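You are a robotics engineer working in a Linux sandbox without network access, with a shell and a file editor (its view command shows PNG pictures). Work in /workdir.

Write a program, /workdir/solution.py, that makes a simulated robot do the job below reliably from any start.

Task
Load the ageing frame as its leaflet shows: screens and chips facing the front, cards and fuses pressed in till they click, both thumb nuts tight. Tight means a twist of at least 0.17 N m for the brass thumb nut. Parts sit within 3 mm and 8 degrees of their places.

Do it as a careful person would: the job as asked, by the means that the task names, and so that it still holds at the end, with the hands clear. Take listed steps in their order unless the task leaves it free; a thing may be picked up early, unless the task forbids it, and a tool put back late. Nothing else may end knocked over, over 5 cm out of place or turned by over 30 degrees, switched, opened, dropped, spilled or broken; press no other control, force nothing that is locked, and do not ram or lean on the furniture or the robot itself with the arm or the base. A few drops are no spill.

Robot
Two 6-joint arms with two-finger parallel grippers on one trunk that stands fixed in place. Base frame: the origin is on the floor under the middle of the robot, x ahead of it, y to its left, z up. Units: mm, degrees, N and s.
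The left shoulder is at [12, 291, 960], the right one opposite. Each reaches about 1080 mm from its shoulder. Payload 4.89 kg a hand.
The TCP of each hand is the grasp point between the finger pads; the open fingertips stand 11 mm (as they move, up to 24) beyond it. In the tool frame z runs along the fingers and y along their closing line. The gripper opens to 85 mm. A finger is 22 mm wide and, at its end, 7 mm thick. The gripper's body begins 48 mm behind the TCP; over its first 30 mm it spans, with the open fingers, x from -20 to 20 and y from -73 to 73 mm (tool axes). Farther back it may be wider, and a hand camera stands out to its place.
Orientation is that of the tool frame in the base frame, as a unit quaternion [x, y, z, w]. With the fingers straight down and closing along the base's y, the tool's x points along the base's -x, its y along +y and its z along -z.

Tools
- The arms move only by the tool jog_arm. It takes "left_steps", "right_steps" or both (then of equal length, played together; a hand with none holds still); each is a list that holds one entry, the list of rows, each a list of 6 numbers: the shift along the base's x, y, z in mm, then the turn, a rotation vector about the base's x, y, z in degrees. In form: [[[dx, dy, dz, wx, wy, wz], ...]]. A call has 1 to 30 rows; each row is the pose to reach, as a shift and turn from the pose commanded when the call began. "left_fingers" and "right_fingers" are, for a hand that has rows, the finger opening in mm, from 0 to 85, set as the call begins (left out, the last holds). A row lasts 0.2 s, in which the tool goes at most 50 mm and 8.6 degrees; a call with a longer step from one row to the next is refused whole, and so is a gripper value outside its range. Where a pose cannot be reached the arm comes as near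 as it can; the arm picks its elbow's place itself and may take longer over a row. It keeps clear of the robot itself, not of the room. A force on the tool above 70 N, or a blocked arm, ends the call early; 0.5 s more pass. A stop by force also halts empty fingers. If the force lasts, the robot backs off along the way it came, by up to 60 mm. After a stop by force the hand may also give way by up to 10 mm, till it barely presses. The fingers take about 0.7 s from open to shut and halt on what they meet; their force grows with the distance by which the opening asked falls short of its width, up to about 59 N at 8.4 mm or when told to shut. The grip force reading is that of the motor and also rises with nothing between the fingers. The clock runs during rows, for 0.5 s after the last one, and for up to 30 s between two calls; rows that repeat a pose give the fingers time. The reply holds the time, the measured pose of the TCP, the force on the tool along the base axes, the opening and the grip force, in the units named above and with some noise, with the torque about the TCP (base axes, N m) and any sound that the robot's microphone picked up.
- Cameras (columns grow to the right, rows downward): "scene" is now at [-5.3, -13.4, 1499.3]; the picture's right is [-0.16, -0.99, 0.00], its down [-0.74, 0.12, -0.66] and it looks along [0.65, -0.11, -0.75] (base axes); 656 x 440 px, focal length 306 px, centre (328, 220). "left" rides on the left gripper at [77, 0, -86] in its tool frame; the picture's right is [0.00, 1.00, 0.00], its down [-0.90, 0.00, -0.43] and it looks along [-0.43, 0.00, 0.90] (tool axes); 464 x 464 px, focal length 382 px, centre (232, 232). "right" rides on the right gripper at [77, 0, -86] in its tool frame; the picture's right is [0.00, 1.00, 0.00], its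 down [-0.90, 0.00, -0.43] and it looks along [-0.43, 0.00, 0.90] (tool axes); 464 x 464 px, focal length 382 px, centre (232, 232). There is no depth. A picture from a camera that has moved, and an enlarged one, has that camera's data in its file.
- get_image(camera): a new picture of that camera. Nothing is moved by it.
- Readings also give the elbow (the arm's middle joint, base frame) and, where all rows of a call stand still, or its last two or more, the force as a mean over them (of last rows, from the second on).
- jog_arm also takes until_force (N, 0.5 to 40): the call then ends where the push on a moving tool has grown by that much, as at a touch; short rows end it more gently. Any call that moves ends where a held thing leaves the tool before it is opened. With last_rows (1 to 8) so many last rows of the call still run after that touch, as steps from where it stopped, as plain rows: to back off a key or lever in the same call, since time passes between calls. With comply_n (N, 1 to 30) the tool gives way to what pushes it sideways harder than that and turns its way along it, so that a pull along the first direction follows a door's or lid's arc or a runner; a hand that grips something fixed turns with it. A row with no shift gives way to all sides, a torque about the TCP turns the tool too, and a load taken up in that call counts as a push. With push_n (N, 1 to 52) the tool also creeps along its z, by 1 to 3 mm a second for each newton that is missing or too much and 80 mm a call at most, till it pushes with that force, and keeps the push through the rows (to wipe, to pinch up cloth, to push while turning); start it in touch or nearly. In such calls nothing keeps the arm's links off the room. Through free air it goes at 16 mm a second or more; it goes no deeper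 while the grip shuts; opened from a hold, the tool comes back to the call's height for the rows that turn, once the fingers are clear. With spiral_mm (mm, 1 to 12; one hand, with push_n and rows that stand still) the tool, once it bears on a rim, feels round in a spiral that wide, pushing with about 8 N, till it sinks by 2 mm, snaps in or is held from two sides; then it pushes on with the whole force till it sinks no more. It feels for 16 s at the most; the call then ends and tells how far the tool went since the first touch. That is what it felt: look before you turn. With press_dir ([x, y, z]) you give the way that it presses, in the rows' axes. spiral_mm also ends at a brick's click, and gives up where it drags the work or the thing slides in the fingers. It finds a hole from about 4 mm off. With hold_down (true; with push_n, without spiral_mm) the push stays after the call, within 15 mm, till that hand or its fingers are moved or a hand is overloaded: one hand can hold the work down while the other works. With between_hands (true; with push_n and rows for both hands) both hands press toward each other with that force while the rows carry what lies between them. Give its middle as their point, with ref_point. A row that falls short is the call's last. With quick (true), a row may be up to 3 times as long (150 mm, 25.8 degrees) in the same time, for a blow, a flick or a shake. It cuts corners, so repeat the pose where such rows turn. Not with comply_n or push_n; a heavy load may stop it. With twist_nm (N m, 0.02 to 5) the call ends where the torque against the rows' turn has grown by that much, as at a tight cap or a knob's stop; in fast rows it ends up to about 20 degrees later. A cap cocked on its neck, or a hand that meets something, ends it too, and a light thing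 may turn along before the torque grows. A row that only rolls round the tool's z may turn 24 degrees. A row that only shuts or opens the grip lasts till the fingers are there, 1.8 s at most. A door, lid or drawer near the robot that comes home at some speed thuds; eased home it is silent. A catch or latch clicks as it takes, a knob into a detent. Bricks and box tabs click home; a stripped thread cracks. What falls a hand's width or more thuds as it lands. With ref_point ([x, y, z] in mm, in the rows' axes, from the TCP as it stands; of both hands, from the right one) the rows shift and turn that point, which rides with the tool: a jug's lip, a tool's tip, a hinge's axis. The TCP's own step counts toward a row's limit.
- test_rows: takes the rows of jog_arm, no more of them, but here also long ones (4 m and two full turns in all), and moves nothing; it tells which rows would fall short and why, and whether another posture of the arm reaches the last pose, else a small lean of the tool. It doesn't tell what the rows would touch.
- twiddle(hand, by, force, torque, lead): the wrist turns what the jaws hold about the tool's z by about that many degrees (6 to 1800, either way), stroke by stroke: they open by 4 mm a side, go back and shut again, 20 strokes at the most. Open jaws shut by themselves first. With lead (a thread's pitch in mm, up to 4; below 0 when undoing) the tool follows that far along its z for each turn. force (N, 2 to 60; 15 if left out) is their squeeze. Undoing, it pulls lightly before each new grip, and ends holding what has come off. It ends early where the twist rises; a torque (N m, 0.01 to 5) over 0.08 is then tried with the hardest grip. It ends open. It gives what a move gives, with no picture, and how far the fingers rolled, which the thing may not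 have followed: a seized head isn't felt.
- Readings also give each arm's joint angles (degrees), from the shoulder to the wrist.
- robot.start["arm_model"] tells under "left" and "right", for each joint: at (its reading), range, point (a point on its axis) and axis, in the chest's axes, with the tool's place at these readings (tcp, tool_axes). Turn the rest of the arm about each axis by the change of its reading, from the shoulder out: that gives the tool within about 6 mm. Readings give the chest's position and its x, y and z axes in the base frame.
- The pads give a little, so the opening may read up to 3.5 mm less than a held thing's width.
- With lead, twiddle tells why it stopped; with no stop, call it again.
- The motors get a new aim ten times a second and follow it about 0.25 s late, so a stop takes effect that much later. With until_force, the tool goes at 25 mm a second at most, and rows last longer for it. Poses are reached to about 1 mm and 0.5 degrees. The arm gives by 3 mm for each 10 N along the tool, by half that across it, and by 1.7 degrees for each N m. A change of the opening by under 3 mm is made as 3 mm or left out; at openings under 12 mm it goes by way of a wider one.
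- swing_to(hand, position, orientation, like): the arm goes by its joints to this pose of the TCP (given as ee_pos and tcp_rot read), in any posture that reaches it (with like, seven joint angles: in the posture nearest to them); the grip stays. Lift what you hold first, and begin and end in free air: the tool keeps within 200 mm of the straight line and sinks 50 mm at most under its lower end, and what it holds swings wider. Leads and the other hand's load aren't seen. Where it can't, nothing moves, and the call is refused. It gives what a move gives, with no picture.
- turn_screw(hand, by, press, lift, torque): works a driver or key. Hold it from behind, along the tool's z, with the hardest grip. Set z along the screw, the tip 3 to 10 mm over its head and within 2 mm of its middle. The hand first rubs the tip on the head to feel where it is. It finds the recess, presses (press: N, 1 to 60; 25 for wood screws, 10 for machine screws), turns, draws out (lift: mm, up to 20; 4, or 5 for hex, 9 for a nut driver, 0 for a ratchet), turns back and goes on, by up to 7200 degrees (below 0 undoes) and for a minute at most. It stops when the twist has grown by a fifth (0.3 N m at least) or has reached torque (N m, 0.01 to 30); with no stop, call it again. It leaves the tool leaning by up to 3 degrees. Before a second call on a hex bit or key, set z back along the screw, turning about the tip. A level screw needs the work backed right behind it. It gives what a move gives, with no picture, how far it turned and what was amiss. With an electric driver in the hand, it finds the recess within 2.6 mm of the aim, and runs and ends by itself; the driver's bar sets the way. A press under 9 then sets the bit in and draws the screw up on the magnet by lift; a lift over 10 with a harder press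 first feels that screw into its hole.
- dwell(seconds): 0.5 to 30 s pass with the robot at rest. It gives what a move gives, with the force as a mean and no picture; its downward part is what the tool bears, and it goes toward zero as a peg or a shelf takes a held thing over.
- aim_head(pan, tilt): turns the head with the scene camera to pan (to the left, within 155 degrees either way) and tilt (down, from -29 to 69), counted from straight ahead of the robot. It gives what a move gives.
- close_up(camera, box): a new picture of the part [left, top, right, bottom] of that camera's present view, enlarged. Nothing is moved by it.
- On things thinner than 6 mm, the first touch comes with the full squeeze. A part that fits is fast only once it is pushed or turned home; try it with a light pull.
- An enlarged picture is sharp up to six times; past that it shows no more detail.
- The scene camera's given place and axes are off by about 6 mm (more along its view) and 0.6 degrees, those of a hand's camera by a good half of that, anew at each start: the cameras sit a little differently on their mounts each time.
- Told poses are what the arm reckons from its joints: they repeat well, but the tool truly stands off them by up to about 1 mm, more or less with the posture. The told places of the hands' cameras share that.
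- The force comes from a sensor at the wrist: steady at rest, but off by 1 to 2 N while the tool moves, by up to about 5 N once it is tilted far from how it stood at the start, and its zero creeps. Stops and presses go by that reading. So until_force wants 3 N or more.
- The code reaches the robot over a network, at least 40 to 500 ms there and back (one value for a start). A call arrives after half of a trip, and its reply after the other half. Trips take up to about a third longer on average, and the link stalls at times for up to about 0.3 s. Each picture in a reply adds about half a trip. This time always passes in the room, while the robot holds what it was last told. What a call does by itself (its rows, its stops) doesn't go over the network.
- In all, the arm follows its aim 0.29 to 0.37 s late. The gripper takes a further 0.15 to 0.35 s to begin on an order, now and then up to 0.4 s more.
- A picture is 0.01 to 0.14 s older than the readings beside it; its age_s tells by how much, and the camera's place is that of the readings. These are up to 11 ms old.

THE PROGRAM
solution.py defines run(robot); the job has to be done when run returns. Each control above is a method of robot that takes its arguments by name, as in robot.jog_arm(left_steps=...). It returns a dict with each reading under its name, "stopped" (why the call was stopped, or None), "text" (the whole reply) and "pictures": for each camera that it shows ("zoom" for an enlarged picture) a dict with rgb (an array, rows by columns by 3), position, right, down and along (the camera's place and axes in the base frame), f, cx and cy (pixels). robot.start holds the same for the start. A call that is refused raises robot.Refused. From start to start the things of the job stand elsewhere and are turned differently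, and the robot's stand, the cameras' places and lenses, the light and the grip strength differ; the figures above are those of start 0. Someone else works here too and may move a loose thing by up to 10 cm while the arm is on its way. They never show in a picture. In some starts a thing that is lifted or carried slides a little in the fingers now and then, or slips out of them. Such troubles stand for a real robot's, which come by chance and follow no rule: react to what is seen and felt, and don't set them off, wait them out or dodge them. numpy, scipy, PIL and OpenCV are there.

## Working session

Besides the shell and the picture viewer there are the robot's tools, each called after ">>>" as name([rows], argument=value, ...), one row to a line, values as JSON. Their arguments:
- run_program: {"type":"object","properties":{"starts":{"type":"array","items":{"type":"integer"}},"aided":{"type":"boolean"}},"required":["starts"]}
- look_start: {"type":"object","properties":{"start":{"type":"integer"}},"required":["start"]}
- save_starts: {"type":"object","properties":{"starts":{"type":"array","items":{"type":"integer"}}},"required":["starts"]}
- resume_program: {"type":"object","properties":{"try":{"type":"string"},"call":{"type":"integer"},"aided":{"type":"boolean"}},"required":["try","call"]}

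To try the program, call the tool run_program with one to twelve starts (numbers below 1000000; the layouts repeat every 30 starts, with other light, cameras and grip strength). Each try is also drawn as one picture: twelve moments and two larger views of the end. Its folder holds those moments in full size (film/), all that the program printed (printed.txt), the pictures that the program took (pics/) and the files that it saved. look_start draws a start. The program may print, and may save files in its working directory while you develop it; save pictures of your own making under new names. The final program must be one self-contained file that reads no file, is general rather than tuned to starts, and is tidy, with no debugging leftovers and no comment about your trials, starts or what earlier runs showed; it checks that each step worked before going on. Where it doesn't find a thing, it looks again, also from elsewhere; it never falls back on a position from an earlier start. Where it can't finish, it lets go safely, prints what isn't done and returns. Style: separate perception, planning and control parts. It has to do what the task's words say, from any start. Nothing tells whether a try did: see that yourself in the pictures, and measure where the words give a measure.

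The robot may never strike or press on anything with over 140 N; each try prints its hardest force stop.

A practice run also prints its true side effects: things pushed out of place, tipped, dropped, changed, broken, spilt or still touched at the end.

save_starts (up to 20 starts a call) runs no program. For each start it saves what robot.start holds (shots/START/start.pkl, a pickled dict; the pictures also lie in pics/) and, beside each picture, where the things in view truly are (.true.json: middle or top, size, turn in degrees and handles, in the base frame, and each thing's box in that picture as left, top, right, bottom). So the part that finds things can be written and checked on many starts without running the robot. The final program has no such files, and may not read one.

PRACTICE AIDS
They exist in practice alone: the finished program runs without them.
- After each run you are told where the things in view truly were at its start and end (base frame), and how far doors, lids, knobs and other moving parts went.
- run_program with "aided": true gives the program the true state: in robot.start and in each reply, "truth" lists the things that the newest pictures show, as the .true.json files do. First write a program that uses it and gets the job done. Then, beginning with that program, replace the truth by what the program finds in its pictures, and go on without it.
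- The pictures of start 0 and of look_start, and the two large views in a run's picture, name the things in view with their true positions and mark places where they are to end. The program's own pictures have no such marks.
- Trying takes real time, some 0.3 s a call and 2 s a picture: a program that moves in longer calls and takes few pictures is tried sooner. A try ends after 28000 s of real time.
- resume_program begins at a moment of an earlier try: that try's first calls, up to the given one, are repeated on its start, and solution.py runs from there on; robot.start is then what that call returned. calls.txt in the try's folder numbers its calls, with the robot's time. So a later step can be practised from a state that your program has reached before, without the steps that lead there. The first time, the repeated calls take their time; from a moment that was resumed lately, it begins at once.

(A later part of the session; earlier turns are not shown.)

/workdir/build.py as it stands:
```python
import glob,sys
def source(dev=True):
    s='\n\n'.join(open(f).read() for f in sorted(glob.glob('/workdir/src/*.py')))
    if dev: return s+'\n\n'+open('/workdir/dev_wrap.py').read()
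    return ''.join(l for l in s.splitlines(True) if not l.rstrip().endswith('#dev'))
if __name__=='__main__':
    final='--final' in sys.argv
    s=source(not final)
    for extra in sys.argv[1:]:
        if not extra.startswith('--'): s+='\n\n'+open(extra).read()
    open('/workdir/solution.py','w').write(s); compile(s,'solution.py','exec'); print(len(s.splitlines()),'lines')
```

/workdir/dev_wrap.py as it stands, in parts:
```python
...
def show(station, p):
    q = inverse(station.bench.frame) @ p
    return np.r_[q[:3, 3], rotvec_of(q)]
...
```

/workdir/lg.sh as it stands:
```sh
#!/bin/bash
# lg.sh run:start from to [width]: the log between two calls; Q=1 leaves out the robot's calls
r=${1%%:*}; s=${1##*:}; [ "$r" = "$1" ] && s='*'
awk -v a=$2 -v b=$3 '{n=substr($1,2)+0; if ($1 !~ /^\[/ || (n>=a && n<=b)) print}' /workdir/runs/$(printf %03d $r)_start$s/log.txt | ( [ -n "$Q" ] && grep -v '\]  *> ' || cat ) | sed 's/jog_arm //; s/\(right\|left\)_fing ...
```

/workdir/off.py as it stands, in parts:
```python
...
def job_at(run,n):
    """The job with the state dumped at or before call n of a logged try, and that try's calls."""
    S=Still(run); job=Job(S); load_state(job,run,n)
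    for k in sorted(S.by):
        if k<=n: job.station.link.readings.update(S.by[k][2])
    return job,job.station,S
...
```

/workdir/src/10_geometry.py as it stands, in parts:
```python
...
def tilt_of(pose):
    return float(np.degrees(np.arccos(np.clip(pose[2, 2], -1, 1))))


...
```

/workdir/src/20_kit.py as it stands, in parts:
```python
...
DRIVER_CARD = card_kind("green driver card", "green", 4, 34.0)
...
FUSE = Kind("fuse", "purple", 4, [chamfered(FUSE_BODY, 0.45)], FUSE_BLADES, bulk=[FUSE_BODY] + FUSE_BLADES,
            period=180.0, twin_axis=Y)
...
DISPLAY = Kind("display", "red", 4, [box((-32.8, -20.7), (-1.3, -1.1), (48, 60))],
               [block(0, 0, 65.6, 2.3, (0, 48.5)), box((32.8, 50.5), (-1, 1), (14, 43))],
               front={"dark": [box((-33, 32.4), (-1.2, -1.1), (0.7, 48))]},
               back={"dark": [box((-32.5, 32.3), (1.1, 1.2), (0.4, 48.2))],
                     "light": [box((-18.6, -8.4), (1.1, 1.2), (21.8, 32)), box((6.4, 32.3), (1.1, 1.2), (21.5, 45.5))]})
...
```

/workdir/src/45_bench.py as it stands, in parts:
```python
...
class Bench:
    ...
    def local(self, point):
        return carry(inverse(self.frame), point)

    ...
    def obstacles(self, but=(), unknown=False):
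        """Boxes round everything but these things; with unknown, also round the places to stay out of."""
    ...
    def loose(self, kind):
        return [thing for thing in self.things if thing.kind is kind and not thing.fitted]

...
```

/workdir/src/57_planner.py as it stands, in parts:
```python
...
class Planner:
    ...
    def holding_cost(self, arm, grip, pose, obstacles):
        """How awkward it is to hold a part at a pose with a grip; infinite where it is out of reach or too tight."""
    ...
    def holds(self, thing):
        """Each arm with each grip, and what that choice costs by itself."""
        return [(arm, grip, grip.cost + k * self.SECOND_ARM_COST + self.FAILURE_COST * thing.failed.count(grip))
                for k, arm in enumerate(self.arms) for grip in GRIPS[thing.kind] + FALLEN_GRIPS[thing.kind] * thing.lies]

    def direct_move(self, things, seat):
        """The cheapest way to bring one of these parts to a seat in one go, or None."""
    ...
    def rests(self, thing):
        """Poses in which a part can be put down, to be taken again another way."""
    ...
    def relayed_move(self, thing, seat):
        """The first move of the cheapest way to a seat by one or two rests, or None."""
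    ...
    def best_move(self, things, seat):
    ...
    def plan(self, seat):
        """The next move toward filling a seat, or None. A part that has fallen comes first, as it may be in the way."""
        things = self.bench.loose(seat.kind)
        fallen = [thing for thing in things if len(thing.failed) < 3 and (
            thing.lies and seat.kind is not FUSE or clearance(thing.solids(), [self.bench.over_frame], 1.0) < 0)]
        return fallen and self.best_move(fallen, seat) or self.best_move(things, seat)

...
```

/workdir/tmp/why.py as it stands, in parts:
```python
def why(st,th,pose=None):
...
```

```bash
cd /workdir && Q=1 ./lg.sh 27:43 150 361 170 | grep -v "settle\|any pose" | head -70
```

```text
[151 373s] facing fuse -2.90 1 0.91 ((1.17, 0), (2.06, 0.33))
[151 373s] study fuse 2 [ 188.38 -131.59 -21.62 3.66 127.05 126.69] 1 214 (([-0.6 1.2 0.6], 90, 90, (744, 749)))
[151 373s] MOVE fuse 1 (rest, [ 59.76 -51.63 3.1 2.24 126.25 126.25]) right ((0, -1.80, 13), -90, -60, 3, touch, ) 1.35 from [ 188.37 -131.59 -21.4 2.24 126.25 126.25]
[153 395s] facing fuse -2.07 1 1 ((2.50, 0.42))
[153 395s] inspect fuse 2 [ 188.63 -132.07 -21.62 2.94 125.02 127.1 ] moved [-0.16 -0.52 -0.22 0.76 -0.58 -0.5 ] 1 166
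[153 395s] together [-0.11 -0.15 -0.72 1.63 -2.06 -0.45] 1 362
[160 408s] take -0.90 18.90 [ 0.77 0.08 -0.36] [-0.26 -0.18 0.19]
[163 414s] DROP fuse 6 [ 59.65 -51.66 28.71 2.2 126.07 125.95]
[166 418s] MISHAP fuse 1 it slipped out of the fingers
[171 422s] facing fuse -1.55 1 0.88 ((0.61, -0.94))
[171 422s] found fuse [ 95.52 -63.38 2.6 ] 122.70 90.05 score 0.73 1
[175 450s] facing fuse -3.40 1 0.92 ((1.19, -0.56), (1.07, -0.59))
[175 450s] study fuse 2 [ 93.32 -75.57 2.4 15.05 121.66 120.76] 1 197 (([0.3 1.2 0.6], 90, 91, (768, 773)))
[175 450s] MOVE fuse 1 (rest, [ 58.54 -51.47 3.1 13.41 120.57 120.57]) right (pinch, 19.75, 24.75, 2.72) 2.76 from [ 93.31 -75.57 2.6 13.41 120.57 120.57]
[177 467s] facing fuse -1.81 1 1 ((1.24, -0.57))
[177 467s] inspect fuse 2 [ 92.72 -75.56 2.6 15.19 120.85 121.15] moved [-0.41 0.43 0. 1.14 0.73 -0.28] 1 144
[177 467s] together [-0.07 0.05 -0.53 2.37 0.67 0.13] 1 340
[184 481s] take -0.51 18.90 [ 0.01 0.27 -0.21] [-0.27 -0.24 -0.03]
[188 485s] as taken [ 0.01 -0. 0.03 -0.05 0.05 0.03 0.05 0. 0.01 -0.03] 0.96 52 26.39
[188 485s] slid [-0.33 -0. 0.54 -0.07 0.75 0.03 0.06 -0. 0.01 -0.04] 0.98 52 28.34
[188 485s] in hand [ 0.01 -0. 0.03 -0.05 0.05 0.03 0.05 0. 0.01 -0.03] 0.96 52 truth (([-0.1 0.3 0.6], 90, 90, (780, 786)))
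[188 485s] frame as seen [0. 0. 0.] 0 0
[190 490s] above [ 58.38 -51.63 15.52 13.75 120.85 120.3 ]
[192 494s] contact [ 58.03 -51.7 2.52 13.75 120.85 120.3 ]
[198 523s] facing fuse -3.43 1 1 ((1.23, -0.49), (1.11, -0.60))
[198 523s] study fuse 2 [ 57.53 -51.9 2.82 19.36 123.55 118.29] 1 198 (([-0.5 1.2 0.5], 90, 93, (768, 773)))
[198 523s] MOVE fuse 1 (rest, [ 58.32 -51.42 3.1 15.4 119.45 119.45]) right ((0, -1.80, 13), -90, -90, 3, touch, ) 0.02 from [ 57.51 -51.91 2.6 15.4 119.45 119.45]
[200 539s] facing fuse -1.51 1 0.83 ((1.05, -0.47))
[200 539s] inspect fuse 2 [ 57.37 -52.22 2.53 15.91 119.27 119.34] moved [-0.31 -0.12 -0.07 0.13 0.06 -0.36] 1 123
[200 539s] together [-0.01 -0.02 -0.14 0.18 2.42 -0.05] 1 321
[206 551s] take -0.81 18.90 [ 0.41 0.18 -0.51] [ 0.03 -0.11 -0.12]
[209 553s] as taken [ 0.21 0. 0.15 -0.02 0.04 0. 0. 0.03 0.01 -0.02] 0.97 26 12.59
[209 553s] slid [ 0.15 0. 0.59 -0.03 -0.06 0.01 0. 0. 0.01 0.01] 1 26 16.73
[209 553s] in hand [ 0.15 0. 0.59 -0.03 -0.06 0.01 0. 0. 0.01 0.01] 1 26 truth (([-0.3 0.5 0.8], 90, 90, (781, 787)))
[209 553s] frame as seen [0. 0. 0.] 0 0
[210 557s] above [ 58.07 -51.38 15.32 15.68 119.43 119.35]
[212 560s] contact [ 58.24 -51.2 1.9 15.63 119.3 119.44]
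[218 588s] facing fuse 3.59 0.92 1 ((-0.53, 1.36), (-0.60, 1.10))
[218 588s] study fuse 2 [ 57.8 -51.37 1.77 17.91 119.79 121.84] 1 198 (([-0.1 1.6 1.4], 90, 89, (768, 773)))
[218 588s] MOVE fuse 1 (rest, [ 58.37 -51.43 3.1 14.97 119.69 119.69]) right ((0, -1.80, 13), -90, -90, 3, touch, ) 0.02 from [ 57.8 -51.37 2.6 14.97 119.69 119.69]
[220 601s] facing fuse -1.60 0.98 0.82 ((1.06, -0.55))
[220 601s] inspect fuse 2 [ 57.6 -51.4 2.53 15.69 119.42 119.4 ] moved [-0.17 0.12 -0.07 0.09 0.08 -0.6 ] 0.98 124
[220 601s] together [-0.03 0.09 -0.8 2.29 0.03 -0.09] 0.99 321
[226 614s] take -0.91 18.90 [ 0.39 0.34 -0.51] [ 0.11 0.03 -0.14]
[229 616s] as taken [ 0.11 0. 0.08 -0.02 0.03 0. -0. 0.02 0.02 0. ] 0.97 26 15.21
[229 616s] slid [-0.05 0. 0.48 -0.03 -0. 0. -0. 0. 0.03 0.01] 1 26 16.75
[229 616s] in hand [ 0.11 0. 0.08 -0.02 0.03 0. -0. 0.02 0.02 0. ] 0.97 26 truth (([0. 0.4 0.6], 90, 90, (781, 787)))
[229 616s] frame as seen [0. 0. 0.] 0 0
[232 622s] above [ 57.95 -51.32 15.48 14.9 119.51 119.84]
[234 626s] contact [ 58.3 -51.11 2.38 14.9 119.51 119.84]
[240 655s] facing fuse -3.41 1 0.97 ((1.24, -0.62), (0.99, -0.56))
[240 655s] study fuse 2 [ 58.08 -50.77 2.53 17.9 122.28 120.02] 1 198 (([-0.1 1.2 0.7], 90, 91, (768, 773)))
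[240 655s] MOVE fuse 1 (rest, [ 58.41 -51.44 3.1 14.61 119.9 119.9 ]) right ((0, -1.80, 13), -90, -90, 3, touch, ) 0.02 from [ 58.07 -50.77 2.6 14.61 119.9 119.9 ]
[242 670s] facing fuse -1.50 1 0.83 ((1.06, -0.43))
[242 670s] inspect fuse 2 [ 57.93 -51.11 2.53 15.27 119.65 119.61] moved [-0.34 -0.14 -0.07 0.07 0.08 -0.55] 1 123
[242 670s] together [-0.01 -0.01 -0.19 0.57 2.25 -0.13] 1 320
[248 683s] take -0.71 18.90 [ 0.15 -0.02 -0.31] [-0. 0. 0.]
[251 684s] as taken [ 0.13 0. 0.09 -0.01 0.03 0. -0. 0.02 0.03 0.02] 0.97 26 14.76
[251 684s] slid [ 0.03 0. 0.45 -0.02 -0.18 0. -0. 0. 0.04 0.03] 1 26 16.56
[251 684s] in hand [ 0.13 0. 0.09 -0.01 0.03 0. -0. 0.02 0.03 0.02] 0.97 26 truth (([-0.1 1. 0.9], 90, 90, (780, 785)))
[251 684s] frame as seen [0. 0. 0.] 0 0
[252 688s] above [ 58.41 -51.43 15.22 14.64 119.86 119.71]
[254 692s] contact [ 58.26 -51.14 2.22 14.64 119.86 119.71]
[260 718s] facing fuse 3.71 0.98 1 ((-0.61, 1.35), (-0.58, 1.17))
[260 718s] study fuse 2 [ 58.21 -51.21 2.29 17.31 123.01 119.26] 1 198 (([0.1 1.6 1. ], 90, 92, (768, 773)))
[260 718s] MOVE fuse 1 (rest, [ 58.43 -51.45 3.1 14.39 120.02 120.02]) right ((0, -1.80, 13), -90, -90, 3, touch, ) 0.02 from [ 58.2 -51.21 2.6 14.39 120.02 120.02]
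[262 733s] facing fuse -1.48 0.98 0.83 ((1.04, -0.44))
[262 733s] inspect fuse 2 [ 57.76 -51.36 2.54 14.96 119.89 119.72] moved [-0.42 0.21 -0.06 0.03 0.13 -0.46] 0.98 123
[262 733s] together [-0.15 0.24 -0.13 -0.97 1.86 -0.5 ] 0.99 318
[269 746s] take -0.91 18.90 [ 0.26 -0.3 -0.51] [-0. 0. -0.07]
```

```bash
cd /workdir && Q=1 ./lg.sh 27:43 440 600 190 | grep -v "settle" | head -50; echo; Q=1 ./lg.sh 27:45 330 440 190 | grep -v "settle" | head -40
```

```text
[442 1338s] DROP cradle 7 [-159.98 95.07 93.23 -0.06 0.78 -23.24]
[445 1345s] MISHAP cradle 1 it slipped out of the fingers
[450 1350s] facing cradle -0.32 0.57 0.60 ((-4.53, -4.85))
[450 1350s] found cradle [-235.85 109.35 -20.87] -78.92 0 score 0.63 0.57
[454 1363s] any pose cradle [109. -21. -8. -17. 98. 12.] [0.73 0.3 0.36 0.21 0.96 0.47] [0.37 0.38 0.38 0.49 0.45 0.36]
[454 1363s] facing cradle -0.79 0.73 0.67 ((-4.37, -4.43), (-3.55, -4.29))
[454 1363s] study cradle 2 [-234.54 109.95 -29.93 11.43 -3.9 -34.35] 0.73 316 (([ -0.2 -17.3 -9.7], 90, 12, (740, 760)))
[456 1370s] any pose cradle [104. 0. 39. 9. 263. 64. 26.] [0.6 0.39 0.54 0.38 0.93 0.53 0.42] [0.33 0.38 0.3 0.37 0.44 0.29 0.38]
[456 1370s] facing cradle -2.51 0.93 0.78 ((-3.81, -4.68), (-3.79, -4.67), (-4.03, -4.80))
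[456 1370s] study cradle 3 [-232.02 114.4 -18.57 87.09 -27. -26.97] 0.93 520 (([ 0.1 1.1 -0.6], 90, 90, (740, 760)))
[456 1370s] MOVE cradle 1 (rest, [ -90. -119. -18. 90. -0. 0.]) right ((40, -9.35, 40), 90, 90, 4, touch, ) 30.99 from [-232.02 114.4 -17.99 87.09 -27. -26.97]
[458 1398s] facing cradle -1.07 0.90 0.78 ((-3.70, -4.77))
[458 1398s] inspect cradle 3 [-232.29 114.08 -17.94 88.7 -27.38 -26.81] moved [-0.42 -0.04 0.05 0.45 -1.57 -0.01] 0.90 147
[458 1398s] together [-0.01 0. -0.66 0.16 -0.13 -0.02] 0.94 665
[463 1409s] take -0.27 14.10 [-0.59 0.29 -0.07] [ 0.21 -0.19 -0.08]
[467 1416s] as taken [-0.01 0. 0.02 0.48 0.05 -0.05 0.01 -0. 0.08 -0.16] 0.91 56 27.80
[467 1416s] slid [-0.19 0. 0.55 0.22 0.02 -0.08 -0.01 -0.01 0.02 -0.15] 0.89 56 28.27
[467 1416s] in hand [-0.01 0. 0.02 0.48 0.05 -0.05 0.01 -0. 0.08 -0.16] 0.91 56 truth (([-0.4 0.5 -1.2], 90, 90, (751, 773)))
[470 1424s] above [ -89.97 -118.16 -6.11 89.85 0. -0.03]
[472 1427s] contact [ -89.59 -117.78 -18.01 89.85 -0.12 -0.14]
[478 1456s] any pose cradle [193. -26. -25. 179. 144. 3. 18.] [0.93 0.33 0.32 0.95 0.91 0.4 0.46] [0.43 0.39 0.37 0.43 0.43 0.33 0.37]
[478 1456s] facing cradle -1.91 0.93 0.79 ((-3.90, -4.76), (-3.68, -4.74))
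[478 1456s] study cradle 2 [ -89.61 -117.8 -19.02 89.85 -0.07 -0.35] 0.93 335 (([ 0.5 1.4 -1.1], 90, 90, (740, 760)))
[480 1464s] any pose cradle [281. -78. 267. -18. 261. -4. -34.] [0.93 0.27 0.96 0.41 0.92 0.4 0.12] [0.4 0.36 0.4 0.36 0.4 0.36 0.33]
[480 1464s] facing cradle -2.89 0.93 0.83 ((-3.90, -4.76), (-3.68, -4.74), (-3.87, -4.84))
[480 1464s] study cradle 3 [ -89.66 -117.84 -19. 89.41 0.05 -0.41] 0.93 499 (([ 0.5 1.2 -1.1], 90, 89, (740, 760)))
[480 1464s] MOVE cradle 1 (rest, [ -90. -140. -28. 0. 0. 180.]) right ((40, -9.35, 40), 90, 60, 4, touch, ) 21.76 from [ -89.66 -117.84 -17.69 89.41 0.05 -0.41]
[482 1489s] facing cradle -0.15 0.99 0.85 ((-3.85, -4))
[482 1489s] inspect cradle 3 [ -89.92 -118.45 -18.3 87.22 -0.82 -0.46] moved [-0.62 -0.25 -0.62 -1.92 1.18 -0.58] 0.99 169
[482 1489s] together [-0.17 -0.03 -0.83 -0.78 0.51 -0.01] 0.98 668
[489 1503s] take -1.59 14.10 [-0.95 0.51 -1.17] [0.04 0.1 0.05]
[494 1512s] as taken [-0.06 -0. -0. 0.29 -0.06 0.04 0.03 0.02 -0.19 -0.46] 0.94 54 21.65
[494 1512s] slid [-0.48 -0. 0.43 0.13 -0.31 -0.05 -0.02 0.02 -0.16 -0.38] 0.94 54 21.39
[494 1512s] in hand [-0.06 -0. -0. 0.29 -0.06 0.04 0.03 0.02 -0.19 -0.46] 0.94 54 truth (([ 0.2 -0.6 -0.2], 1, 0, (751, 803)))
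[497 1520s] above [ -90.32 -139.98 -15.31 -0.12 0.01 179.88]
[499 1523s] contact [ -89.85 -139.78 -26.5 -0.32 -0.07 179.8 ]
[501 1527s] MOVE cradle 1 seat right ((-25, 0, 9), 180, 10, 4, , ) 3.34 from [ -89.85 -139.78 -26.5 -0.32 -0.07 179.8 ]
[503 1533s] facing cradle -0.14 0.95 0.78 ((-4.30, -4.44))
[503 1533s] inspect cradle 0 [ -90.07 -140.06 -26.56 -0.3 -0.07 179.64] moved [-0.35 -0.04 -0.06 0.01 0.01 -0.16] 0.95 182
[509 1544s] take 0.28 19.80 [-0.48 -0.03 0.2 ] [-0.1 -0.12 0.15]
[513 1553s] as taken [-0.17 0. 0.1 -0.2 -0.16 0.05 -0.12 -0.01 -0.06 -0.24] 0.88 81 30.78
[513 1553s] slid [-0.33 0. 1.76 0.01 0.08 0.09 -0.09 0. 0.05 -0.01] 1 80 47.29
[513 1553s] in hand [-0.33 0. 1.76 0.01 0.08 0.09 -0.09 0. 0.05 -0.01] 1 80 truth (([-0.5 0.1 -0.5], 0, 0, (783, 835)))
[515 1559s] above [ 68.13 -20.89 16.52 -0.17 0.03 -0.04]
[517 1563s] contact [ 67.75 -20.76 4.79 -0.32 0.09 -0.05]
[518 1565s] deeper [ 67.79 -20.52 4.9 -0.23 -0.13 -0.09]
[520 1565s] as taken [ 0.1 0. 0.04 0.02 0.25 0.04 -0.16 0.01 -0.1 -0.14] 0.96 81 41.60
[520 1565s] slid [ 0.15 0. 0.45 0.06 0.43 0.05 -0.15 -0. -0.07 -0.02] 0.96 81 43.37
[520 1565s] in hand [ 0.1 0. 0.04 0.02 0.25 0.04 -0.16 0.01 -0.1 -0.14] 0.96 81 truth (([0. 0.8 0.6], 0, 0, (773, 826)))
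[520 1565s] lies at [ 0.29 0.38 4.99 -0.42 -0.13 -0.12]

[330 1060s] take -0.35 20 [ 0.38 -0.21 -0.25] [-0.1 -0.08 -0.03]
[333 1067s] DROP cradle 9 [-252.33 211.59 167.72 -0.04 -0.1 114.88]
[336 1077s] MISHAP cradle 1 it slipped out of the fingers
[341 1081s] search (cradle) [ 68.35 -20.68 -28. ]
[346 1089s] search (cradle) [ -20. -110. -28.]
[351 1094s] trace cradle [ 187.29 -222.67 -16. ]
[355 1106s] any pose cradle [-120. -3. -0. -1. -2.] [0. 0. 0. 0. 0.] [-0.59 0.01 0.01 0.01 0.01]
[355 1106s] study cradle 2 [ 188.46 -221.51 -22.47 0. 0. 44.99] 0 0 ()
[357 1113s] any pose cradle [-179. -0. -4. -2. -2.] [0. 0. 0. 0. 0.] [-0.59 0.02 0.02 0.02 0.02]
[357 1113s] study cradle 3 [ 188.46 -221.51 -22.47 0. 0. 44.99] 0 0 ()
[357 1113s] search (cradle) [-20. 110. -28.]
[362 1123s] search (cradle) [ 220. -110. -28.]
[367 1129s] search (cradle) [220. 110. -28.]
[372 1135s] search (cradle) [-260. -110. -28.]
[377 1142s] search (cradle) [-260. 110. -28.]
[382 1148s] search (cradle) [ 68.35 -20.68 -28. ]
[387 1157s] search (cradle) [ -20. -110. -28.]
[392 1162s] search (cradle) [-20. 110. -28.]
[397 1168s] search (cradle) [ 220. -110. -28.]
[402 1174s] search (cradle) [220. 110. -28.]
[407 1182s] search (cradle) [-260. -110. -28.]
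[412 1188s] search (cradle) [-260. 110. -28.]
[417 1194s] MOVE cradle 1 seat right ((0, 0, 9), 0, 0, 4, , ) 0.33 from [-264.1 138.6 -27.98 0.01 0.01 2.68]
[419 1204s] facing cradle -1.38 1 0.83 ((-3.15, -4.53))
[419 1204s] inspect cradle 0 [-264.81 138.64 -27.97 -0. -0.01 2.63] moved [-0.47 0.54 0.01 -0.02 -0.01 -0.06] 1 167
[426 1218s] take -0.05 20 [ 0.14 -0.56 -0.05] [0.08 0.2 0.06]
[430 1226s] as taken [ 0.01 -0. 0.05 -0.05 -0.13 -0.08 -0.01 -0. -0.03 -0.14] 0.97 102 58.21
[430 1226s] slid [-0.06 -0. 0.56 -0.05 0.07 -0.05 0. -0. -0.02 -0.02] 0.98 102 59.41
[430 1226s] in hand [ 0.01 -0. 0.05 -0.05 -0.13 -0.08 -0.01 -0. -0.03 -0.14] 0.97 102 truth (([-0.1 0.7 -0. ], 1, 0, (784, 837)))
[433 1236s] above [ 68.15 -21.15 16.38 0.05 0.07 -0.11]
[435 1240s] contact [ 68.08 -20.8 5.28 0.05 0.07 -0.11]
[436 1242s] deeper [ 67.92 -21.09 5.08 0.03 -0.18 -0.11]
[438 1242s] as taken [-0.1 -0. 0. -0.05 0.01 -0.01 0.02 -0.01 0.03 -0.05] 0.93 102 52.50
[438 1242s] slid [-0.25 0. 0.49 -0.04 0.45 0. 0.02 -0. 0.08 -0.02] 0.94 101 53.91
[438 1242s] in hand [-0.1 -0. 0. -0.05 0.01 -0.01 0.02 -0.01 0.03 -0.05] 0.93 102 truth (([-0.3 0.4 0.1], 0, 0, (773, 825)))
[438 1242s] lies at [-0.05 -0.07 5.08 -0.06 -0.18 -0.11]
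```

```bash
cd /workdir && cat off.py | head -80; cat tmp/why.py; Q=1 ./lg.sh 27:46 556 680 190 | grep "MOVE\|study\|MISHAP\|FAILED\|found\|gone\|DONE" | head -40
```

```text
"""exec(open('off.py').read()): the program's names plus replay helpers."""
import sys; sys.path.insert(0,'/workdir')
import build,replay,dev
exec(build.source()); DEV['echo']=True
Logged=lambda r,*a:r
VIEWS={}
_look=Camera.look
def _spy(self,*a,**k):
    v=_look(self,*a,**k); VIEWS[self.link.robot.dev.get('n')]=v; DEV['n']=self.link.robot.dev.get('n'); return v
Camera.look=_spy
class Still:
    """A robot that stands at one call of a logged try."""
    def __init__(s,run): s.R=replay.replies(run); s.by={n:(name,kw,r) for n,name,kw,r in s.R}; s.start=replay.full(s.R[0][3]); s.dev={}
def view_at(still,job,n,cam,parts=1):
    for k in sorted(still.by):
        if k<=n: job.link.readings.update(still.by[k][2])
    ps=[replay.picture(list(still.by[k][2]['pictures'].values())[0]) for k in range(n-parts+1,n+1)]
    return View(stitched(ps) if parts>1 else ps[0],cam.mount,[s for a in job.arms for s in a.solids()])
def station_of(run):
    """The station after its set-up in a logged try, and that try's calls."""
    e=DEV['echo']; DEV['echo']=False
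    job=Job(replay.Replay(run)); job.station.set_up(); job.station.survey(); DEV['echo']=e
    return job.station, Still(run)
def seen(st,S,n,cam='right',parts=1):
    return view_at(S,st,n,st.scene if cam=='scene' else [c for c in st.cameras.values() if c.name==cam][0],parts)
def at(st,six): return st.bench.frame@nudge(np.array(six,float))
def dry(st,verbose=True):
    """Plans the whole job on the bench as known, as if every move worked."""
    import time,copy
    out=[]
    for seat in leaflet_steps():
        for _ in range(5):
            t=time.time(); m=st.planner.plan(seat); t=time.time()-t
            if m is None: print('  NONE',seat.name,[st.bench.local(x.middle).round() for x in st.bench.loose(seat.kind)]); break
            if verbose or not m.seat or m.cost>6: print(' ',seat.name,'seat' if m.seat else ('rest',show(st,m.target).round()),m.arm.side,_fmt(m.grip.label),round(m.cost,1),'from',st.bench.local(m.thing.middle).round(),f'{t:.1f}s')
            m.thing.pose=m.target
            if m.seat: m.thing.fitted=True; break
def job_at(run,n):
    """The job with the state dumped at or before call n of a logged try, and that try's calls."""
    S=Still(run); job=Job(S); load_state(job,run,n)
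    for k in sorted(S.by):
        if k<=n: job.station.link.readings.update(S.by[k][2])
    return job,job.station,S
def held_cases(pattern='*'):
    import glob,pickle
    kinds={k.name:k for k in KINDS}
    for f in sorted(glob.glob(f'/workdir/tmp/held_{pattern}.pkl')):
        for c in pickle.load(open(f,'rb')):
            c['kind']=kinds[c['kind']]; yield c
def views_of(c): return [View(replay.picture(p),m,bl,bi) for p,m,bl,bi in c['views']]
def crop(v,solids_list,points,size=400,cue=None):
    px=v.project(points); mid=(px.min(0)+px.max(0))/2; half=max(np.ptp(px,axis=0).max()*.65,30); k=size/(2*half)
    src=np.clip(v.rgb*min(3,150/np.percentile(v.rgb,70)),0,255) if cue is None else np.dstack([np.clip(cue*255,0,255)]*3)
    M=np.array([[k,0,size/2-k*mid[0]],[0,k,size/2-k*mid[1]]])
    im=cv2.warpAffine(src.astype(np.uint8),M,(size,size),flags=cv2.INTER_CUBIC)
    for solids,col in solids_list:
        for s in solids:
            cv2.polylines(im,[np.round((np.clip(v.hull(s)[1],-3000,3000)*k+M[:,2])*16).astype(np.int32)],True,col,1,cv2.LINE_AA,4)
    return im
def drop_cases(runs='026',kind=None):
    import glob,pickle
    kinds={k.name:k for k in KINDS}
    for r in runs.split(','):
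        for f in sorted(glob.glob(f'/workdir/runs/{r}_start*/cases.pkl')):
            run=f.split('/')[-2].replace('_start',':')
            for c in pickle.load(open(f,'rb')):
                if kind is None or any(k in c['kind'] for k in kind.split(',')):
                    c['kind']=kinds[c['kind']]; c['run']=run; yield c
def drop_views(c):
    job,st,S=job_at(c['run'],c['state']); V=[]
    for n,cam in c['views']:
        v=seen(st,S,n,cam); b=st.arms[cam=='left'].bias; v.told=b@v.told; v.pose=b@v.pose; V.append(v)
    return job,st,S,V
def grid(ims,cols,name='tmp/a.png'):
    from PIL import Image
    ims=list(ims); ims+=[ims[0]*0]*(-len(ims)%cols)
    Image.fromarray(np.vstack([np.hstack(ims[k:k+cols]) for k in range(0,len(ims),cols)])).save(name)
def label(im,text):
    cv2.putText(im,text,(3,13),cv2.FONT_HERSHEY_SIMPLEX,.45,(255,255,0),1,cv2.LINE_AA); return im
def why(st,th,pose=None):
    import collections
    b=st.bench; obstacles=b.obstacles([th],unknown=True); out=collections.defaultdict(list); pose=th.pose if pose is None else pose
    for arm,grip,_ in st.planner.holds(th):
        if arm is not st.arms[0]: continue
        tool=pose@grip.pose; lean=180-tilt_of(tool)
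        if lean>62 or abs(tool[2,1])>.6: continue
        c=st.planner.holding_cost(arm,grip,pose,obstacles)
        if c<np.inf: out['ok'].append((grip.label,round(lean),round(c,1))); continue
        hand=hand_solids(grip.opening); S=carried(tool,finger_solids(grip.width)+hand)+[s for h in (3,15,35) for s in carried(over(tool,h),hand)]
        gaps=[clearance(S,[o],3) for o in obstacles]; j=int(np.argmin(gaps))
        if gaps[j]<.5: out[str(b.local(obstacles[j].mean(0)).round())].append((grip.label,round(lean),round(gaps[j],1)))
        else: out['ik'].append((grip.label,round(lean)))
    for k,v in out.items():
        v=sorted(v,key=lambda e:-e[-1]); print('   ',k,len(v),_fmt(v[:3]))
[559 1537s] MISHAP display 2 it slipped out of the fingers
[564 1542s] gone display [-266.3 -41.48 29.69] 1 0.19
[564 1542s] found display [-236.1 -179.09 30. ] -45.02 0.16 score 0.62 0.07
[564 1542s] found display [-190. -85.16 30. ] -45.07 0.10 score 0.63 0
[568 1554s] study display 2 [-267.6 -11.67 -84.69 -3.46 19.77 5.55] 0.50 18 ()
[570 1562s] study display 3 [-198.42 -38.81 5.33 -158.26 0.21 31.4 ] 0.27 74 ()
[573 1577s] study display 4 [-181.15 -22.56 -45.66 15.17 -55.75 -27.62] 0.13 205 ()
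[577 1593s] study display 2 [-194.8 -35. 21.38 -7.81 168.09 -44.37] 0.89 306 (([ 0.5 -0.5 -0.7], 120, 150, (733, 793)))
[579 1601s] study display 3 [-195.5 -34.88 21.08 -7.04 167.35 -44.31] 0.96 532 (([ 0.1 -0.9 -0.9], 120, 150, (733, 793)))
[583 1617s] study display 2 [-152.84 -172.63 -27.5 -79.75 -35.97 42.09] 0.99 291 (([-0.4 -1.6 0.3], 175, 85, (740, 748)))
[583 1617s] MOVE display 2 (rest, [-238.93 -70.09 -23.88 0. 0. 0. ]) right ((0, 0.75, 46), 90, -39, 3, touch, ) 20.47 from [-152.84 -172.63 -27.5 -79.75 -35.97 42.09]
[602 1694s] MOVE display 2 (rest, [ 21.15 -175. -26.85 -90. 0. 0. ]) right ((0, 0.75, 8), -90, 150, 3, touch, ) 48.46 from [-195.5 -34.88 21.3 -7.04 167.35 -44.31]
[625 1788s] study display 2 [ 21.05 -175.47 -27.36 -90.12 1.27 1.27] 0.98 318 (([-1.1 -1.2 0.1], 180, 90, (740, 742)))
[625 1788s] MOVE display 2 seat right ((2, 0, 38), 0, 0, 5.50, , ) 0.37 from [-239.05 -69.77 -23.62 0.11 0.06 -0.13]
[648 1857s] DONE display 2
[648 1857s] MOVE display 3 seat right ((2, 0, 38), 0, 0, 5.50, , ) 0.68 from [-238.6 -33.1 -23.76 4.08 -0.05 0. ]
[669 1921s] DONE display 3
[674 1955s] FAILED display 4 no part for display 4 was found within reach
```

```bash
cd /workdir && cat > tmp/t30.py <<'E'
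exec(open('off.py').read()); exec(open('tmp/why.py').read())
job,st,S=job_at('27:46',674)
b=st.bench
th=b.loose(DISPLAY)[0]; print(show(st,th.pose), th.doubtful, th.lies)
why(st,th)
seat=job.seats[-1]
t=time.time(); print(st.planner.plan(seat), time.time()-t)
print([ (k.name,show(st,p).round()) for k,p in b.holders])
for r in st.planner.rests(th): print(show(st,r).round(), sum(st.planner.holding_cost(a,g,r,b.obstacles([th],unknown=True))<np.inf for a,g,_ in st.planner.holds(th)))
print('---- fuse')
job,st,S=job_at('27:43',198)
b=st.bench
for th in b.loose(FUSE): print(show(st,th.pose), th.doubtful, th.lies)
th=[t for t in b.loose(FUSE) if b.local(t.middle)[2]>0][0]
why(st,th)
seat=job.seats[5]
m=st.planner.direct_move([th],seat); print(m and m.cost)
m=st.planner.relayed_move(th,seat); print(m and (m.cost, show(st,m.target), m.grip.label))
for t in b.things: print(t.kind.name, b.local(t.middle).round())
E
python3 tmp/t30.py 2>&1 | cut -c1-260
```

```text
[  21.05 -175.47  -27.36  -90.12    1.27    1.27] False True
    [ 33. -22.  60.] 3 ((((0.00, 0.75, 46.00), -90, 75, 3, touch, ), 15, -11.50), (((0.00, 0.75, 46.00), 90, -39, 3, touch, ), 51, -34.50), (((0.00, 0.75, 46.00), 90, -33, 3, touch, ), 57, -35.50))
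    [ 60. -69.  30.] 2 ((((0.00, 0.75, 46.00), 90, -45, 3, touch, ), 45, -26.70), (((0.00, 0.75, 46.00), -90, 45, 3, touch, ), 45, -26.70))
    [ 33. -70.  60.] 5 ((((0.00, 0.75, 46.00), 90, -60, 3, touch, ), 30, -12.20), (((0.00, 0.75, 46.00), -90, 60, 3, touch, ), 30, -12.20), (((0.00, 0.75, 46.00), 90, -75, 3, touch, ), 15, -14.60))
    [  0.   0. -14.] 6 ((((20.00, 0.75, 24.25), 90, -39, 3.50, touch, sideways), 53, -2.00), (((20.00, 0.75, 24.25), 90, -33, 3.50, touch, sideways), 59, -7.30), (((14, 0, 24.25), 90, -30, 3.50, , sideways), 62, -15.60))
    [  0.   0. -48.] 30 ((((4.00, 0.75, 24.25), 90, -105, 3.50, touch, sideways), 13, -0.30), (((4.00, 0.75, 24.25), -90, 105, 3.50, touch, sideways), 13, -0.30), (((4.00, 0.75, 24.25), 90, -90, 3.50, touch, sideways), 2, -0.70))
    [ 60. -69.  10.] 4 ((((-8.00, 0.75, 24.25), 90, -60, 3.50, touch, sideways), 32, -1.40), (((-8.00, 0.75, 24.25), -90, 60, 3.50, touch, sideways), 32, -1.40), (((20.00, 0.75, 24.25), 90, -60, 3.50, touch, sideways), 32, -1.60))
    [-28. -75.  28.] 8 ((((-8.00, 0.75, 24.25), 90, -120, 3.50, touch, sideways), 28, -1.70), (((-8.00, 0.75, 24.25), 90, -140, 3.50, touch, sideways), 48, -1.70), (((-8.00, 0.75, 24.25), -90, 120, 3.50, touch, sideways), 28, -1.70))
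    [108. -75.  28.] 4 ((((20.00, 0.75, 24.25), 90, -45, 3.50, touch, sideways), 47, -1.70), (((20.00, 0.75, 24.25), 90, -52, 3.50, touch, sideways), 40, -1.70), (((20.00, 0.75, 24.25), -90, 45, 3.50, touch, sideways), 47, -1.70))
None 51.11401176452637
[('green driver card', array([212., 155., -24.,   0.,   0.,   0.])), ('green driver card', array([212., 120., -24.,   0.,   0.,   0.])), ('blue pattern card', array([213.,  87., -24.,   0.,   0.,   0.])), ('green driver card', array([213.,  53., -24.,   0.,   
[-239. -138.  -24.    0.    0.    0.] 82
[-209. -138.    9.    0.  -90.    0.] 98
[-239. -138.  -24.    0.    0.  180.] 83
[-269. -138.    9.  127.   -0.  127.] 97
[-239. -104.  -24.    0.    0.    0.] 87
[-209. -104.    9.    0.  -90.    0.] 101
[-239. -104.  -24.    0.    0.  180.] 87
[-269. -104.    9.  127.   -0.  127.] 95
[-239.  -71.  -24.    0.    0.    0.] 87
[-209.  -71.    9.    0.  -90.    0.] 97
[-239.  -71.  -24.    0.    0.  180.] 87
[-269.  -71.    9.  127.   -0.  127.] 91
[-240.  -35.  -24.    0.    0.    0.] 79
[-210.  -35.    9.    0.  -90.    0.] 84
[-240.  -35.  -24.    0.    0.  180.] 80
[-270.  -35.    9.  127.   -0.  127.] 82
[  21. -175.  -27.  -90.    0.    0.] 22
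[  45. -172.  -27.  -85.  -35.   35.] 25
[  60. -154.  -27.  -69.  -69.   69.] 27
[  57. -130.  -27.  -42. -101.  101.] 29
[  39. -115.  -27.   -0. -127.  127.] 20
[  15. -118.  -27.  -42.  101. -101.] 29
[   0. -136.  -27.  -69.   69.  -69.] 28
[   3. -160.  -27.  -85.   35.  -35.] 28
[ -39. -175.  -27.  -90.    0.    0.] 18
[ -15. -172.  -27.  -85.  -35.   35.] 32
[   0. -154.  -27.  -69.  -69.   69.] 28
[  -3. -130.  -27.  -42. -101.  101.] 40
[ -21. -115.  -27.   -0. -127.  127.] 23
[ -45. -118.  -27.  -42.  101. -101.] 39
[ -60. -136.  -27.  -69.   69.  -69.] 28
[ -57. -160.  -27.  -85.   35.  -35.] 34
[ -99. -175.  -27.  -90.    0.    0.] 29
[ -75. -172.  -27.  -85.  -35.   35.] 41
[ -60. -154.  -27.  -69.  -69.   69.] 35
[ -63. -130.  -27.  -42. -101.  101.] 49
[ -81. -115.  -27.   -0. -127.  127.] 40
[-105. -118.  -27.  -42.  101. -101.] 46
[-120. -136.  -27.  -69.   69.  -69.] 31
[-117. -160.  -27.  -85.   35.  -35.] 43
---- fuse
[200.03 -70.92 -23.3    0.     0.     0.58] False False
[ 199.98 -104.97  -23.3     0.      0.      0.85] False False
[200.08 -36.95 -23.3    0.     0.     0.98] False False
[ 57.51 -51.91   2.6   15.4  119.45 119.45] False True
    [100.  63.   4.] 1 ((((0, 0, 14), -90, -28, 3, , ), 62, -12.70))
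    ik 2 ((((0.00, -1.80, 14.50), -90, -35, 3, touch, ), 55), (((0.00, -1.80, 14.50), -90, -40, 3, touch, ), 50))
    ok 12 ((((0.00, -1.80, 13.00), 90, 60, 3, touch, ), 30, 4.40), (((0.00, -1.80, 13.00), 90, 135, 3, touch, ), 45, 4.10), (((0.00, -1.80, 13.00), -90, -120, 3, touch, ), 30, 4.10))
None
None
green driver card [-32.  63.  39.]
green driver card [212. 153.  15.]
green driver card [212. 119.  15.]
clamp bar [ 20. 129. -24.]
thumb nut [ -83. -148.  -19.]
thumb nut [  62. -141.  -19.]
cradle [-289.  267.  -21.]
cradle [-258.  112.  -21.]
cradle [-226.  341.  -21.]
cradle [-271.   15.  -21.]
display [-266.  -38.   30.]
display [-266. -106.   30.]
display [-266.  -72.   30.]
display [-266. -140.   30.]
fuse [200. -71. -10.]
fuse [ 200. -105.  -10.]
fuse [200. -37. -10.]
blue pattern card [-88.  63.  39.]
green driver card [-29.  45.   7.]
fuse [ 61. -39.   3.]
```

```bash
cd /workdir && for s in 42:112:206 43:112:147 44:136:171 45:131:209 46:133:167 47:139:221; do IFS=: read a b c <<< $s; echo == $a; Q=1 ./lg.sh 27:$a $b $c 170 | grep "MOVE\|study\|MISHAP\|FAILED\|gone\|DONE"; done
```

```text
== 42
[115 268s] MISHAP driver card 1 it slipped out of the fingers
[124 285s] study green driver card 2 [177.2 56.82 -18.28 -29.96 119.84 118.26] 0.97 437 (([-0.5 1.1 -0.2], 90, 92, (740, 759)))
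[124 285s] MOVE driver card 1 (rest, [ 60. -67. 3.9 0. 127.28 127.28]) right ((0, -0.50, 22), 90, 120, 3.50, touch, sideways) 32.21 from [177.2 56.82 -18.28 -29.96 119.84
[134 327s] MISHAP driver card 1 the fingers didn't get hold of it
[138 350s] study green driver card 2 [178.79 50.79 -18.7 -36.48 110.34 119.98] 0.91 417 (([ 0.3 -0.1 -0.3], 85, 87, (737, 763)))
[140 358s] study green driver card 3 [179.17 50.73 -19.9 -36.54 107.82 122.56] 0.96 639 (([ 0.2 0.2 -0.1], 85, 85, (737, 763)))
[140 358s] MOVE driver card 1 (rest, [ 44.44 -29.44 3.9 84.92 35.18 35.18]) right ((0, -0.50, 22), -90, -120, 3.50, touch, sideways) 34.78 from [179.17 50.73 -19.64 -36.5
[162 445s] study green driver card 2 [ 43.73 -29.53 0.71 79.86 34.09 36.52] 0.97 439 (([-0.5 0.4 -0. ], 85, 85, (765, 777)))
[162 445s] MOVE driver card 1 (rest, [212.72 86.95 -23.68 0. 0. 180. ]) right ((0, -2.90, 39), 90, 60, 3.50, touch, ) 17.36 from [ 43.73 -29.53 1.05 79.86 34.09 36.52]
[183 516s] MOVE driver card 1 seat right ((0, 0, 39), 0, 0, 4.50, , ) 0.42 from [211.9 17.97 -23.98 1.99 0.03 0.02]
[206 561s] DONE driver card 1
[206 561s] MOVE fuse 1 seat right ((0, 0, 14), 0, 0, 4, , ) 0.23 from [ 200.44 -138.57 -23.3 0. 0. 0.05]
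== 43
[115 265s] MISHAP driver card 1 it slipped out of the fingers
[124 281s] study green driver card 2 [-21.76 55.76 2.98 71.49 -25.47 -20.17] 0.69 379 (([-0.1 0. 7.8], 103, 75, (768, 789)))
[126 290s] study green driver card 3 [-47.71 11.86 14.95 26.77 123.92 95.16] 0.90 659 (([0.2 0.9 0.6], 103, 104, (768, 789)))
[126 290s] MOVE driver card 1 seat right ((0, 0, 39), 0, 0, 4.50, , ) 0.44 from [211.96 18.13 -23.97 2.13 0.02 0.19]
[147 354s] DONE driver card 1
== 44
[139 364s] MISHAP driver card 1 it slipped out of the fingers
[148 382s] study green driver card 2 [ 66.31 111.81 -28.24 28.78 -0.28 -0.2 ] 0.97 328 (([-0.9 0.2 0.2], 29, 29, (738, 781)))
[148 382s] MOVE driver card 1 seat right ((0, 0, 39), 0, 0, 4.50, , ) 0.45 from [212.84 52.06 -23.98 1.95 0.02 0.24]
[171 435s] DONE driver card 1
[171 435s] MOVE fuse 1 seat right ((0, 0, 14), 0, 0, 4, , ) 0.25 from [ 200.83 -138.98 -23.3 0. 0. 0.75]
 try: job.fill(seat); log('DONE', seat.name)
 try: job.fill(seat); log('DONE', seat.name)
 try: job.fill(seat); log('DONE', seat.name)
 try: job.fill(seat); log('DONE', seat.name)
 try: job.fill(seat); log('DONE', seat.name)
 try: job.fill(seat); log('DONE', seat.name)
 try: job.fill(seat); log('DONE', seat.name)
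 try: job.fill(seat); log('DONE', seat.name)
 try: job.fill(seat); log('DONE', seat.name)
 try: job.fill(seat); log('DONE', seat.name)
 try: job.fill(seat); log('DONE', seat.name)
== 45
[134 396s] MISHAP driver card 1 it slipped out of the fingers
[143 416s] study green driver card 2 [ 60.15 106.51 -28.34 -83.98 -0.31 0.11] 0.89 334 (([-1. -1.1 0.9], 84, 84, (737, 749)))
[145 424s] study green driver card 3 [ 59.93 106.61 -27.78 -84.78 -0.46 -0.26] 0.97 589 (([-0.8 -0.9 0.7], 84, 85, (737, 749)))
[145 424s] MOVE driver card 1 (rest, [-75.56 -60.56 3.9 -84.92 35.18 -35.18]) right ((0, 2.90, 39), 90, -90, 3.50, touch, ) 26.36 from [ 59.93 106.61 -27.05 -84.78 -0.46 
[166 517s] study green driver card 2 [-75.9 -60.88 0.35 -80.43 32.95 -36.21] 0.96 453 (([-0.9 -0.9 -0. ], 84, 85, (765, 777)))
[166 517s] MOVE driver card 1 (rest, [212.81 121.23 -23.91 0. 0. -0. ]) right ((0, 2.90, 39), 90, -33, 3.50, touch, ) 17.13 from [-75.9 -60.88 1.03 -80.43 32.95 -36.21]
[189 595s] MOVE driver card 1 seat right ((0, 0, 39), 0, 0, 4.50, , ) 0.30 from [213.22 121.12 -23.78 0.16 -0.1 -0.14]
[209 640s] DONE driver card 1
[209 640s] MOVE fuse 1 seat right ((0, 0, 14), 0, 0, 4, , ) 0.24 from [ 199.44 -138.44 -23.3 0. 0. 0.8 ]
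== 46
[136 372s] MISHAP driver card 1 it slipped out of the fingers
[145 392s] study green driver card 2 [ 287.27 51.96 15.58 -13.82 -179.15 -0.1 ] 0.85 377 (([ 0.5 0.2 -1. ], 180, 180, (740, 784)))
[147 402s] study green driver card 3 [287.24 52.17 14.53 14.05 179.41 -0.39] 0.93 506 (([ 0.6 0.1 -2.1], 180, 180, (740, 784)))
[147 402s] MOVE driver card 1 seat right ((0, 0, 39), 0, 0, 4.50, , ) 0.48 from [211.84 18.12 -23.97 2.33 0.03 0.01]
[167 466s] DONE driver card 1
[167 466s] MOVE fuse 1 seat right ((0, 0, 14), 0, 0, 4, , ) 0.27 from [ 199.18 -139.22 -23.3 0. 0. 0.49]
== 47
[142 370s] MISHAP driver card 1 it slipped out of the fingers
[151 387s] study green driver card 2 [ 43.05 78.65 17.25 107.97 -6.02 -4.79] 0.97 444 (([ 1.5 0.6 -0. ], 108, 108, (768, 789)))
[151 387s] MOVE driver card 1 (rest, [-75.56 -60.56 3.9 41.77 100.84 100.84]) right ((0, -2.90, 39), -90, -75, 3.50, touch, ) 30.10 from [ 43.05 78.65 17.46 107.97 -6.02 
[174 479s] study green driver card 2 [-76.26 -60.5 1.51 40.64 97.7 103.66] 0.97 448 (([-1.1 0.2 0.2], 85, 87, (765, 777)))
[174 479s] MOVE driver card 1 (rest, [212.54 86.36 -24.11 0. 0. 180. ]) right ((0, -2.90, 39), -90, -33, 3.50, touch, ) 17.40 from [-76.26 -60.5 2.11 40.64 97.7 103.66]
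[197 552s] MOVE driver card 1 seat right ((0, 0, 39), 0, 0, 4.50, , ) 0.43 from [211.45 18.02 -23.98 1.81 0.02 0.1 ]
[221 598s] DONE driver card 1
[221 598s] MOVE fuse 1 seat right ((0, 0, 14), 0, 0, 4, , ) 0.25 from [ 200.04 -138.01 -23.3 0. 0. 0.59]
```

```bash
cd /workdir && cat > tmp/t31.py <<'E'
exec(open('off.py').read()); exec(open('tmp/why.py').read())
for run,n in (('27:43',126),('27:44',148),('27:46',147)):
    job,st,S=job_at(run,n)
    b=st.bench
    th=[t for t in b.loose(DRIVER_CARD) if tilt_of(t.pose)>10][0]; print(run,show(st,th.pose), th.doubtful, th.lies)
    why(st,th)
    seat=job.seats[1]
    t=time.time(); m=st.planner.best_move([th],seat); print(m and (m.cost, show(st,m.target), m.grip.label), time.time()-t)
E
python3 tmp/t31.py 2>&1 | cut -c1-260
```

```text
27:43 [-47.71  11.86  15.64  26.77 123.92  95.16] False True
    [ 25. 273.  99.] 10 ((((0.00, -2.90, 39.00), 90, 52, 3.50, touch, ), 52, -26.50), (((0.00, -2.90, 39.00), -90, -52, 3.50, touch, ), 52, -26.50), (((0, 0, 16), 90, 45, 3.50, , ), 59, -41.00))
    [-32.  63.   4.] 32 ((((0.00, -0.50, 22.00), 90, 75, 3.50, touch, sideways), 24, -1.20), (((0.00, -0.50, 22.00), -90, -75, 3.50, touch, sideways), 24, -1.20), (((0.00, -0.50, 22.00), 90, 60, 3.50, touch, sideways), 38, -1.80))
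    [-88.  63.  39.] 28 ((((0.00, -2.90, 39.00), 90, 75, 3.50, touch, ), 29, -2.70), (((0.00, -2.90, 39.00), -90, -75, 3.50, touch, ), 29, -2.70), (((0.00, -0.50, 22.00), 90, 52, 3.50, touch, sideways), 45, -2.90))
    [  0.   0. -14.] 14 ((((0, 0, 16), 90, 135, 3.50, , ), 32, -2.00), (((0, 0, 16), -90, -135, 3.50, , ), 32, -2.00), (((0, 0, 16), 90, 150, 3.50, , ), 47, -3.10))
    [-32.  23.   4.] 2 ((((0, 0, 16), 90, 120, 3.50, , ), 17, -0.70), (((0, 0, 16), -90, -120, 3.50, , ), 17, -0.70))
None 18.604319095611572
27:44 [ 66.31 111.81 -27.68  28.78  -0.28  -0.2 ] False False
    [  0.   0. -14.] 38 ((((0, 0, 28), 90, 28, 4, , ), 1, -5.80), (((0, 0, 28), -90, -28, 4, , ), 1, -5.80), (((0, 0, 28), 90, 20, 4, , ), 9, -6.30))
    [133.  63.  31.] 2 ((((0, 0, 39), 0, 42, 4.50, , ), 49, -14.00), (((0, 0, 39), 180, -42, 4.50, , ), 49, -14.00))
None 2.4487850666046143
27:46 [287.24  52.17  14.53  14.05 179.41  -0.39] False True
    [590. 315. 122.] 16 ((((0, 0, 16), 90, 150, 3.50, , ), 30, -67.30), (((0, 0, 16), -90, -150, 3.50, , ), 30, -67.30), (((0, 0, 39), 90, 150, 3.50, , ), 30, -68.20))
    [  0.   0. -48.] 9 ((((0, 0, 39), 0, 165, 4.50, , ), 15, -3.30), (((0, 0, 39), 90, 165, 3.50, , ), 15, -4.20), (((0, 0, 39), -90, -165, 3.50, , ), 15, -4.20))
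    [212.  17.  15.] 6 ((((0, 0, 39), 180, -135, 4.50, , ), 45, -11.60), (((0.00, 2.90, 39.00), 90, -135, 3.50, touch, ), 45, -14.40), (((0.00, 2.90, 39.00), -90, 135, 3.50, touch, ), 45, -14.40))
    [620.   9.  59.] 28 ((((0, 0, 39), 0, 180, 4.50, , ), 0, -3.90), (((0, 0, 16), 90, 165, 3.50, , ), 15, -4.40), (((0, 0, 16), -90, -165, 3.50, , ), 15, -4.40))
    [  0.   0. -14.] 1 ((((0, 0, 39), 0, 135, 4.50, , ), 45, -19.80))
    [133.  63.  21.] 1 ((((0, 0, 39), 0, 150, 4.50, , ), 30, -7.30))
    [133.  63.  30.] 1 ((((0, 0, 39), 180, -120, 4.50, , ), 60, -29.40))
None 18.48269748687744
```

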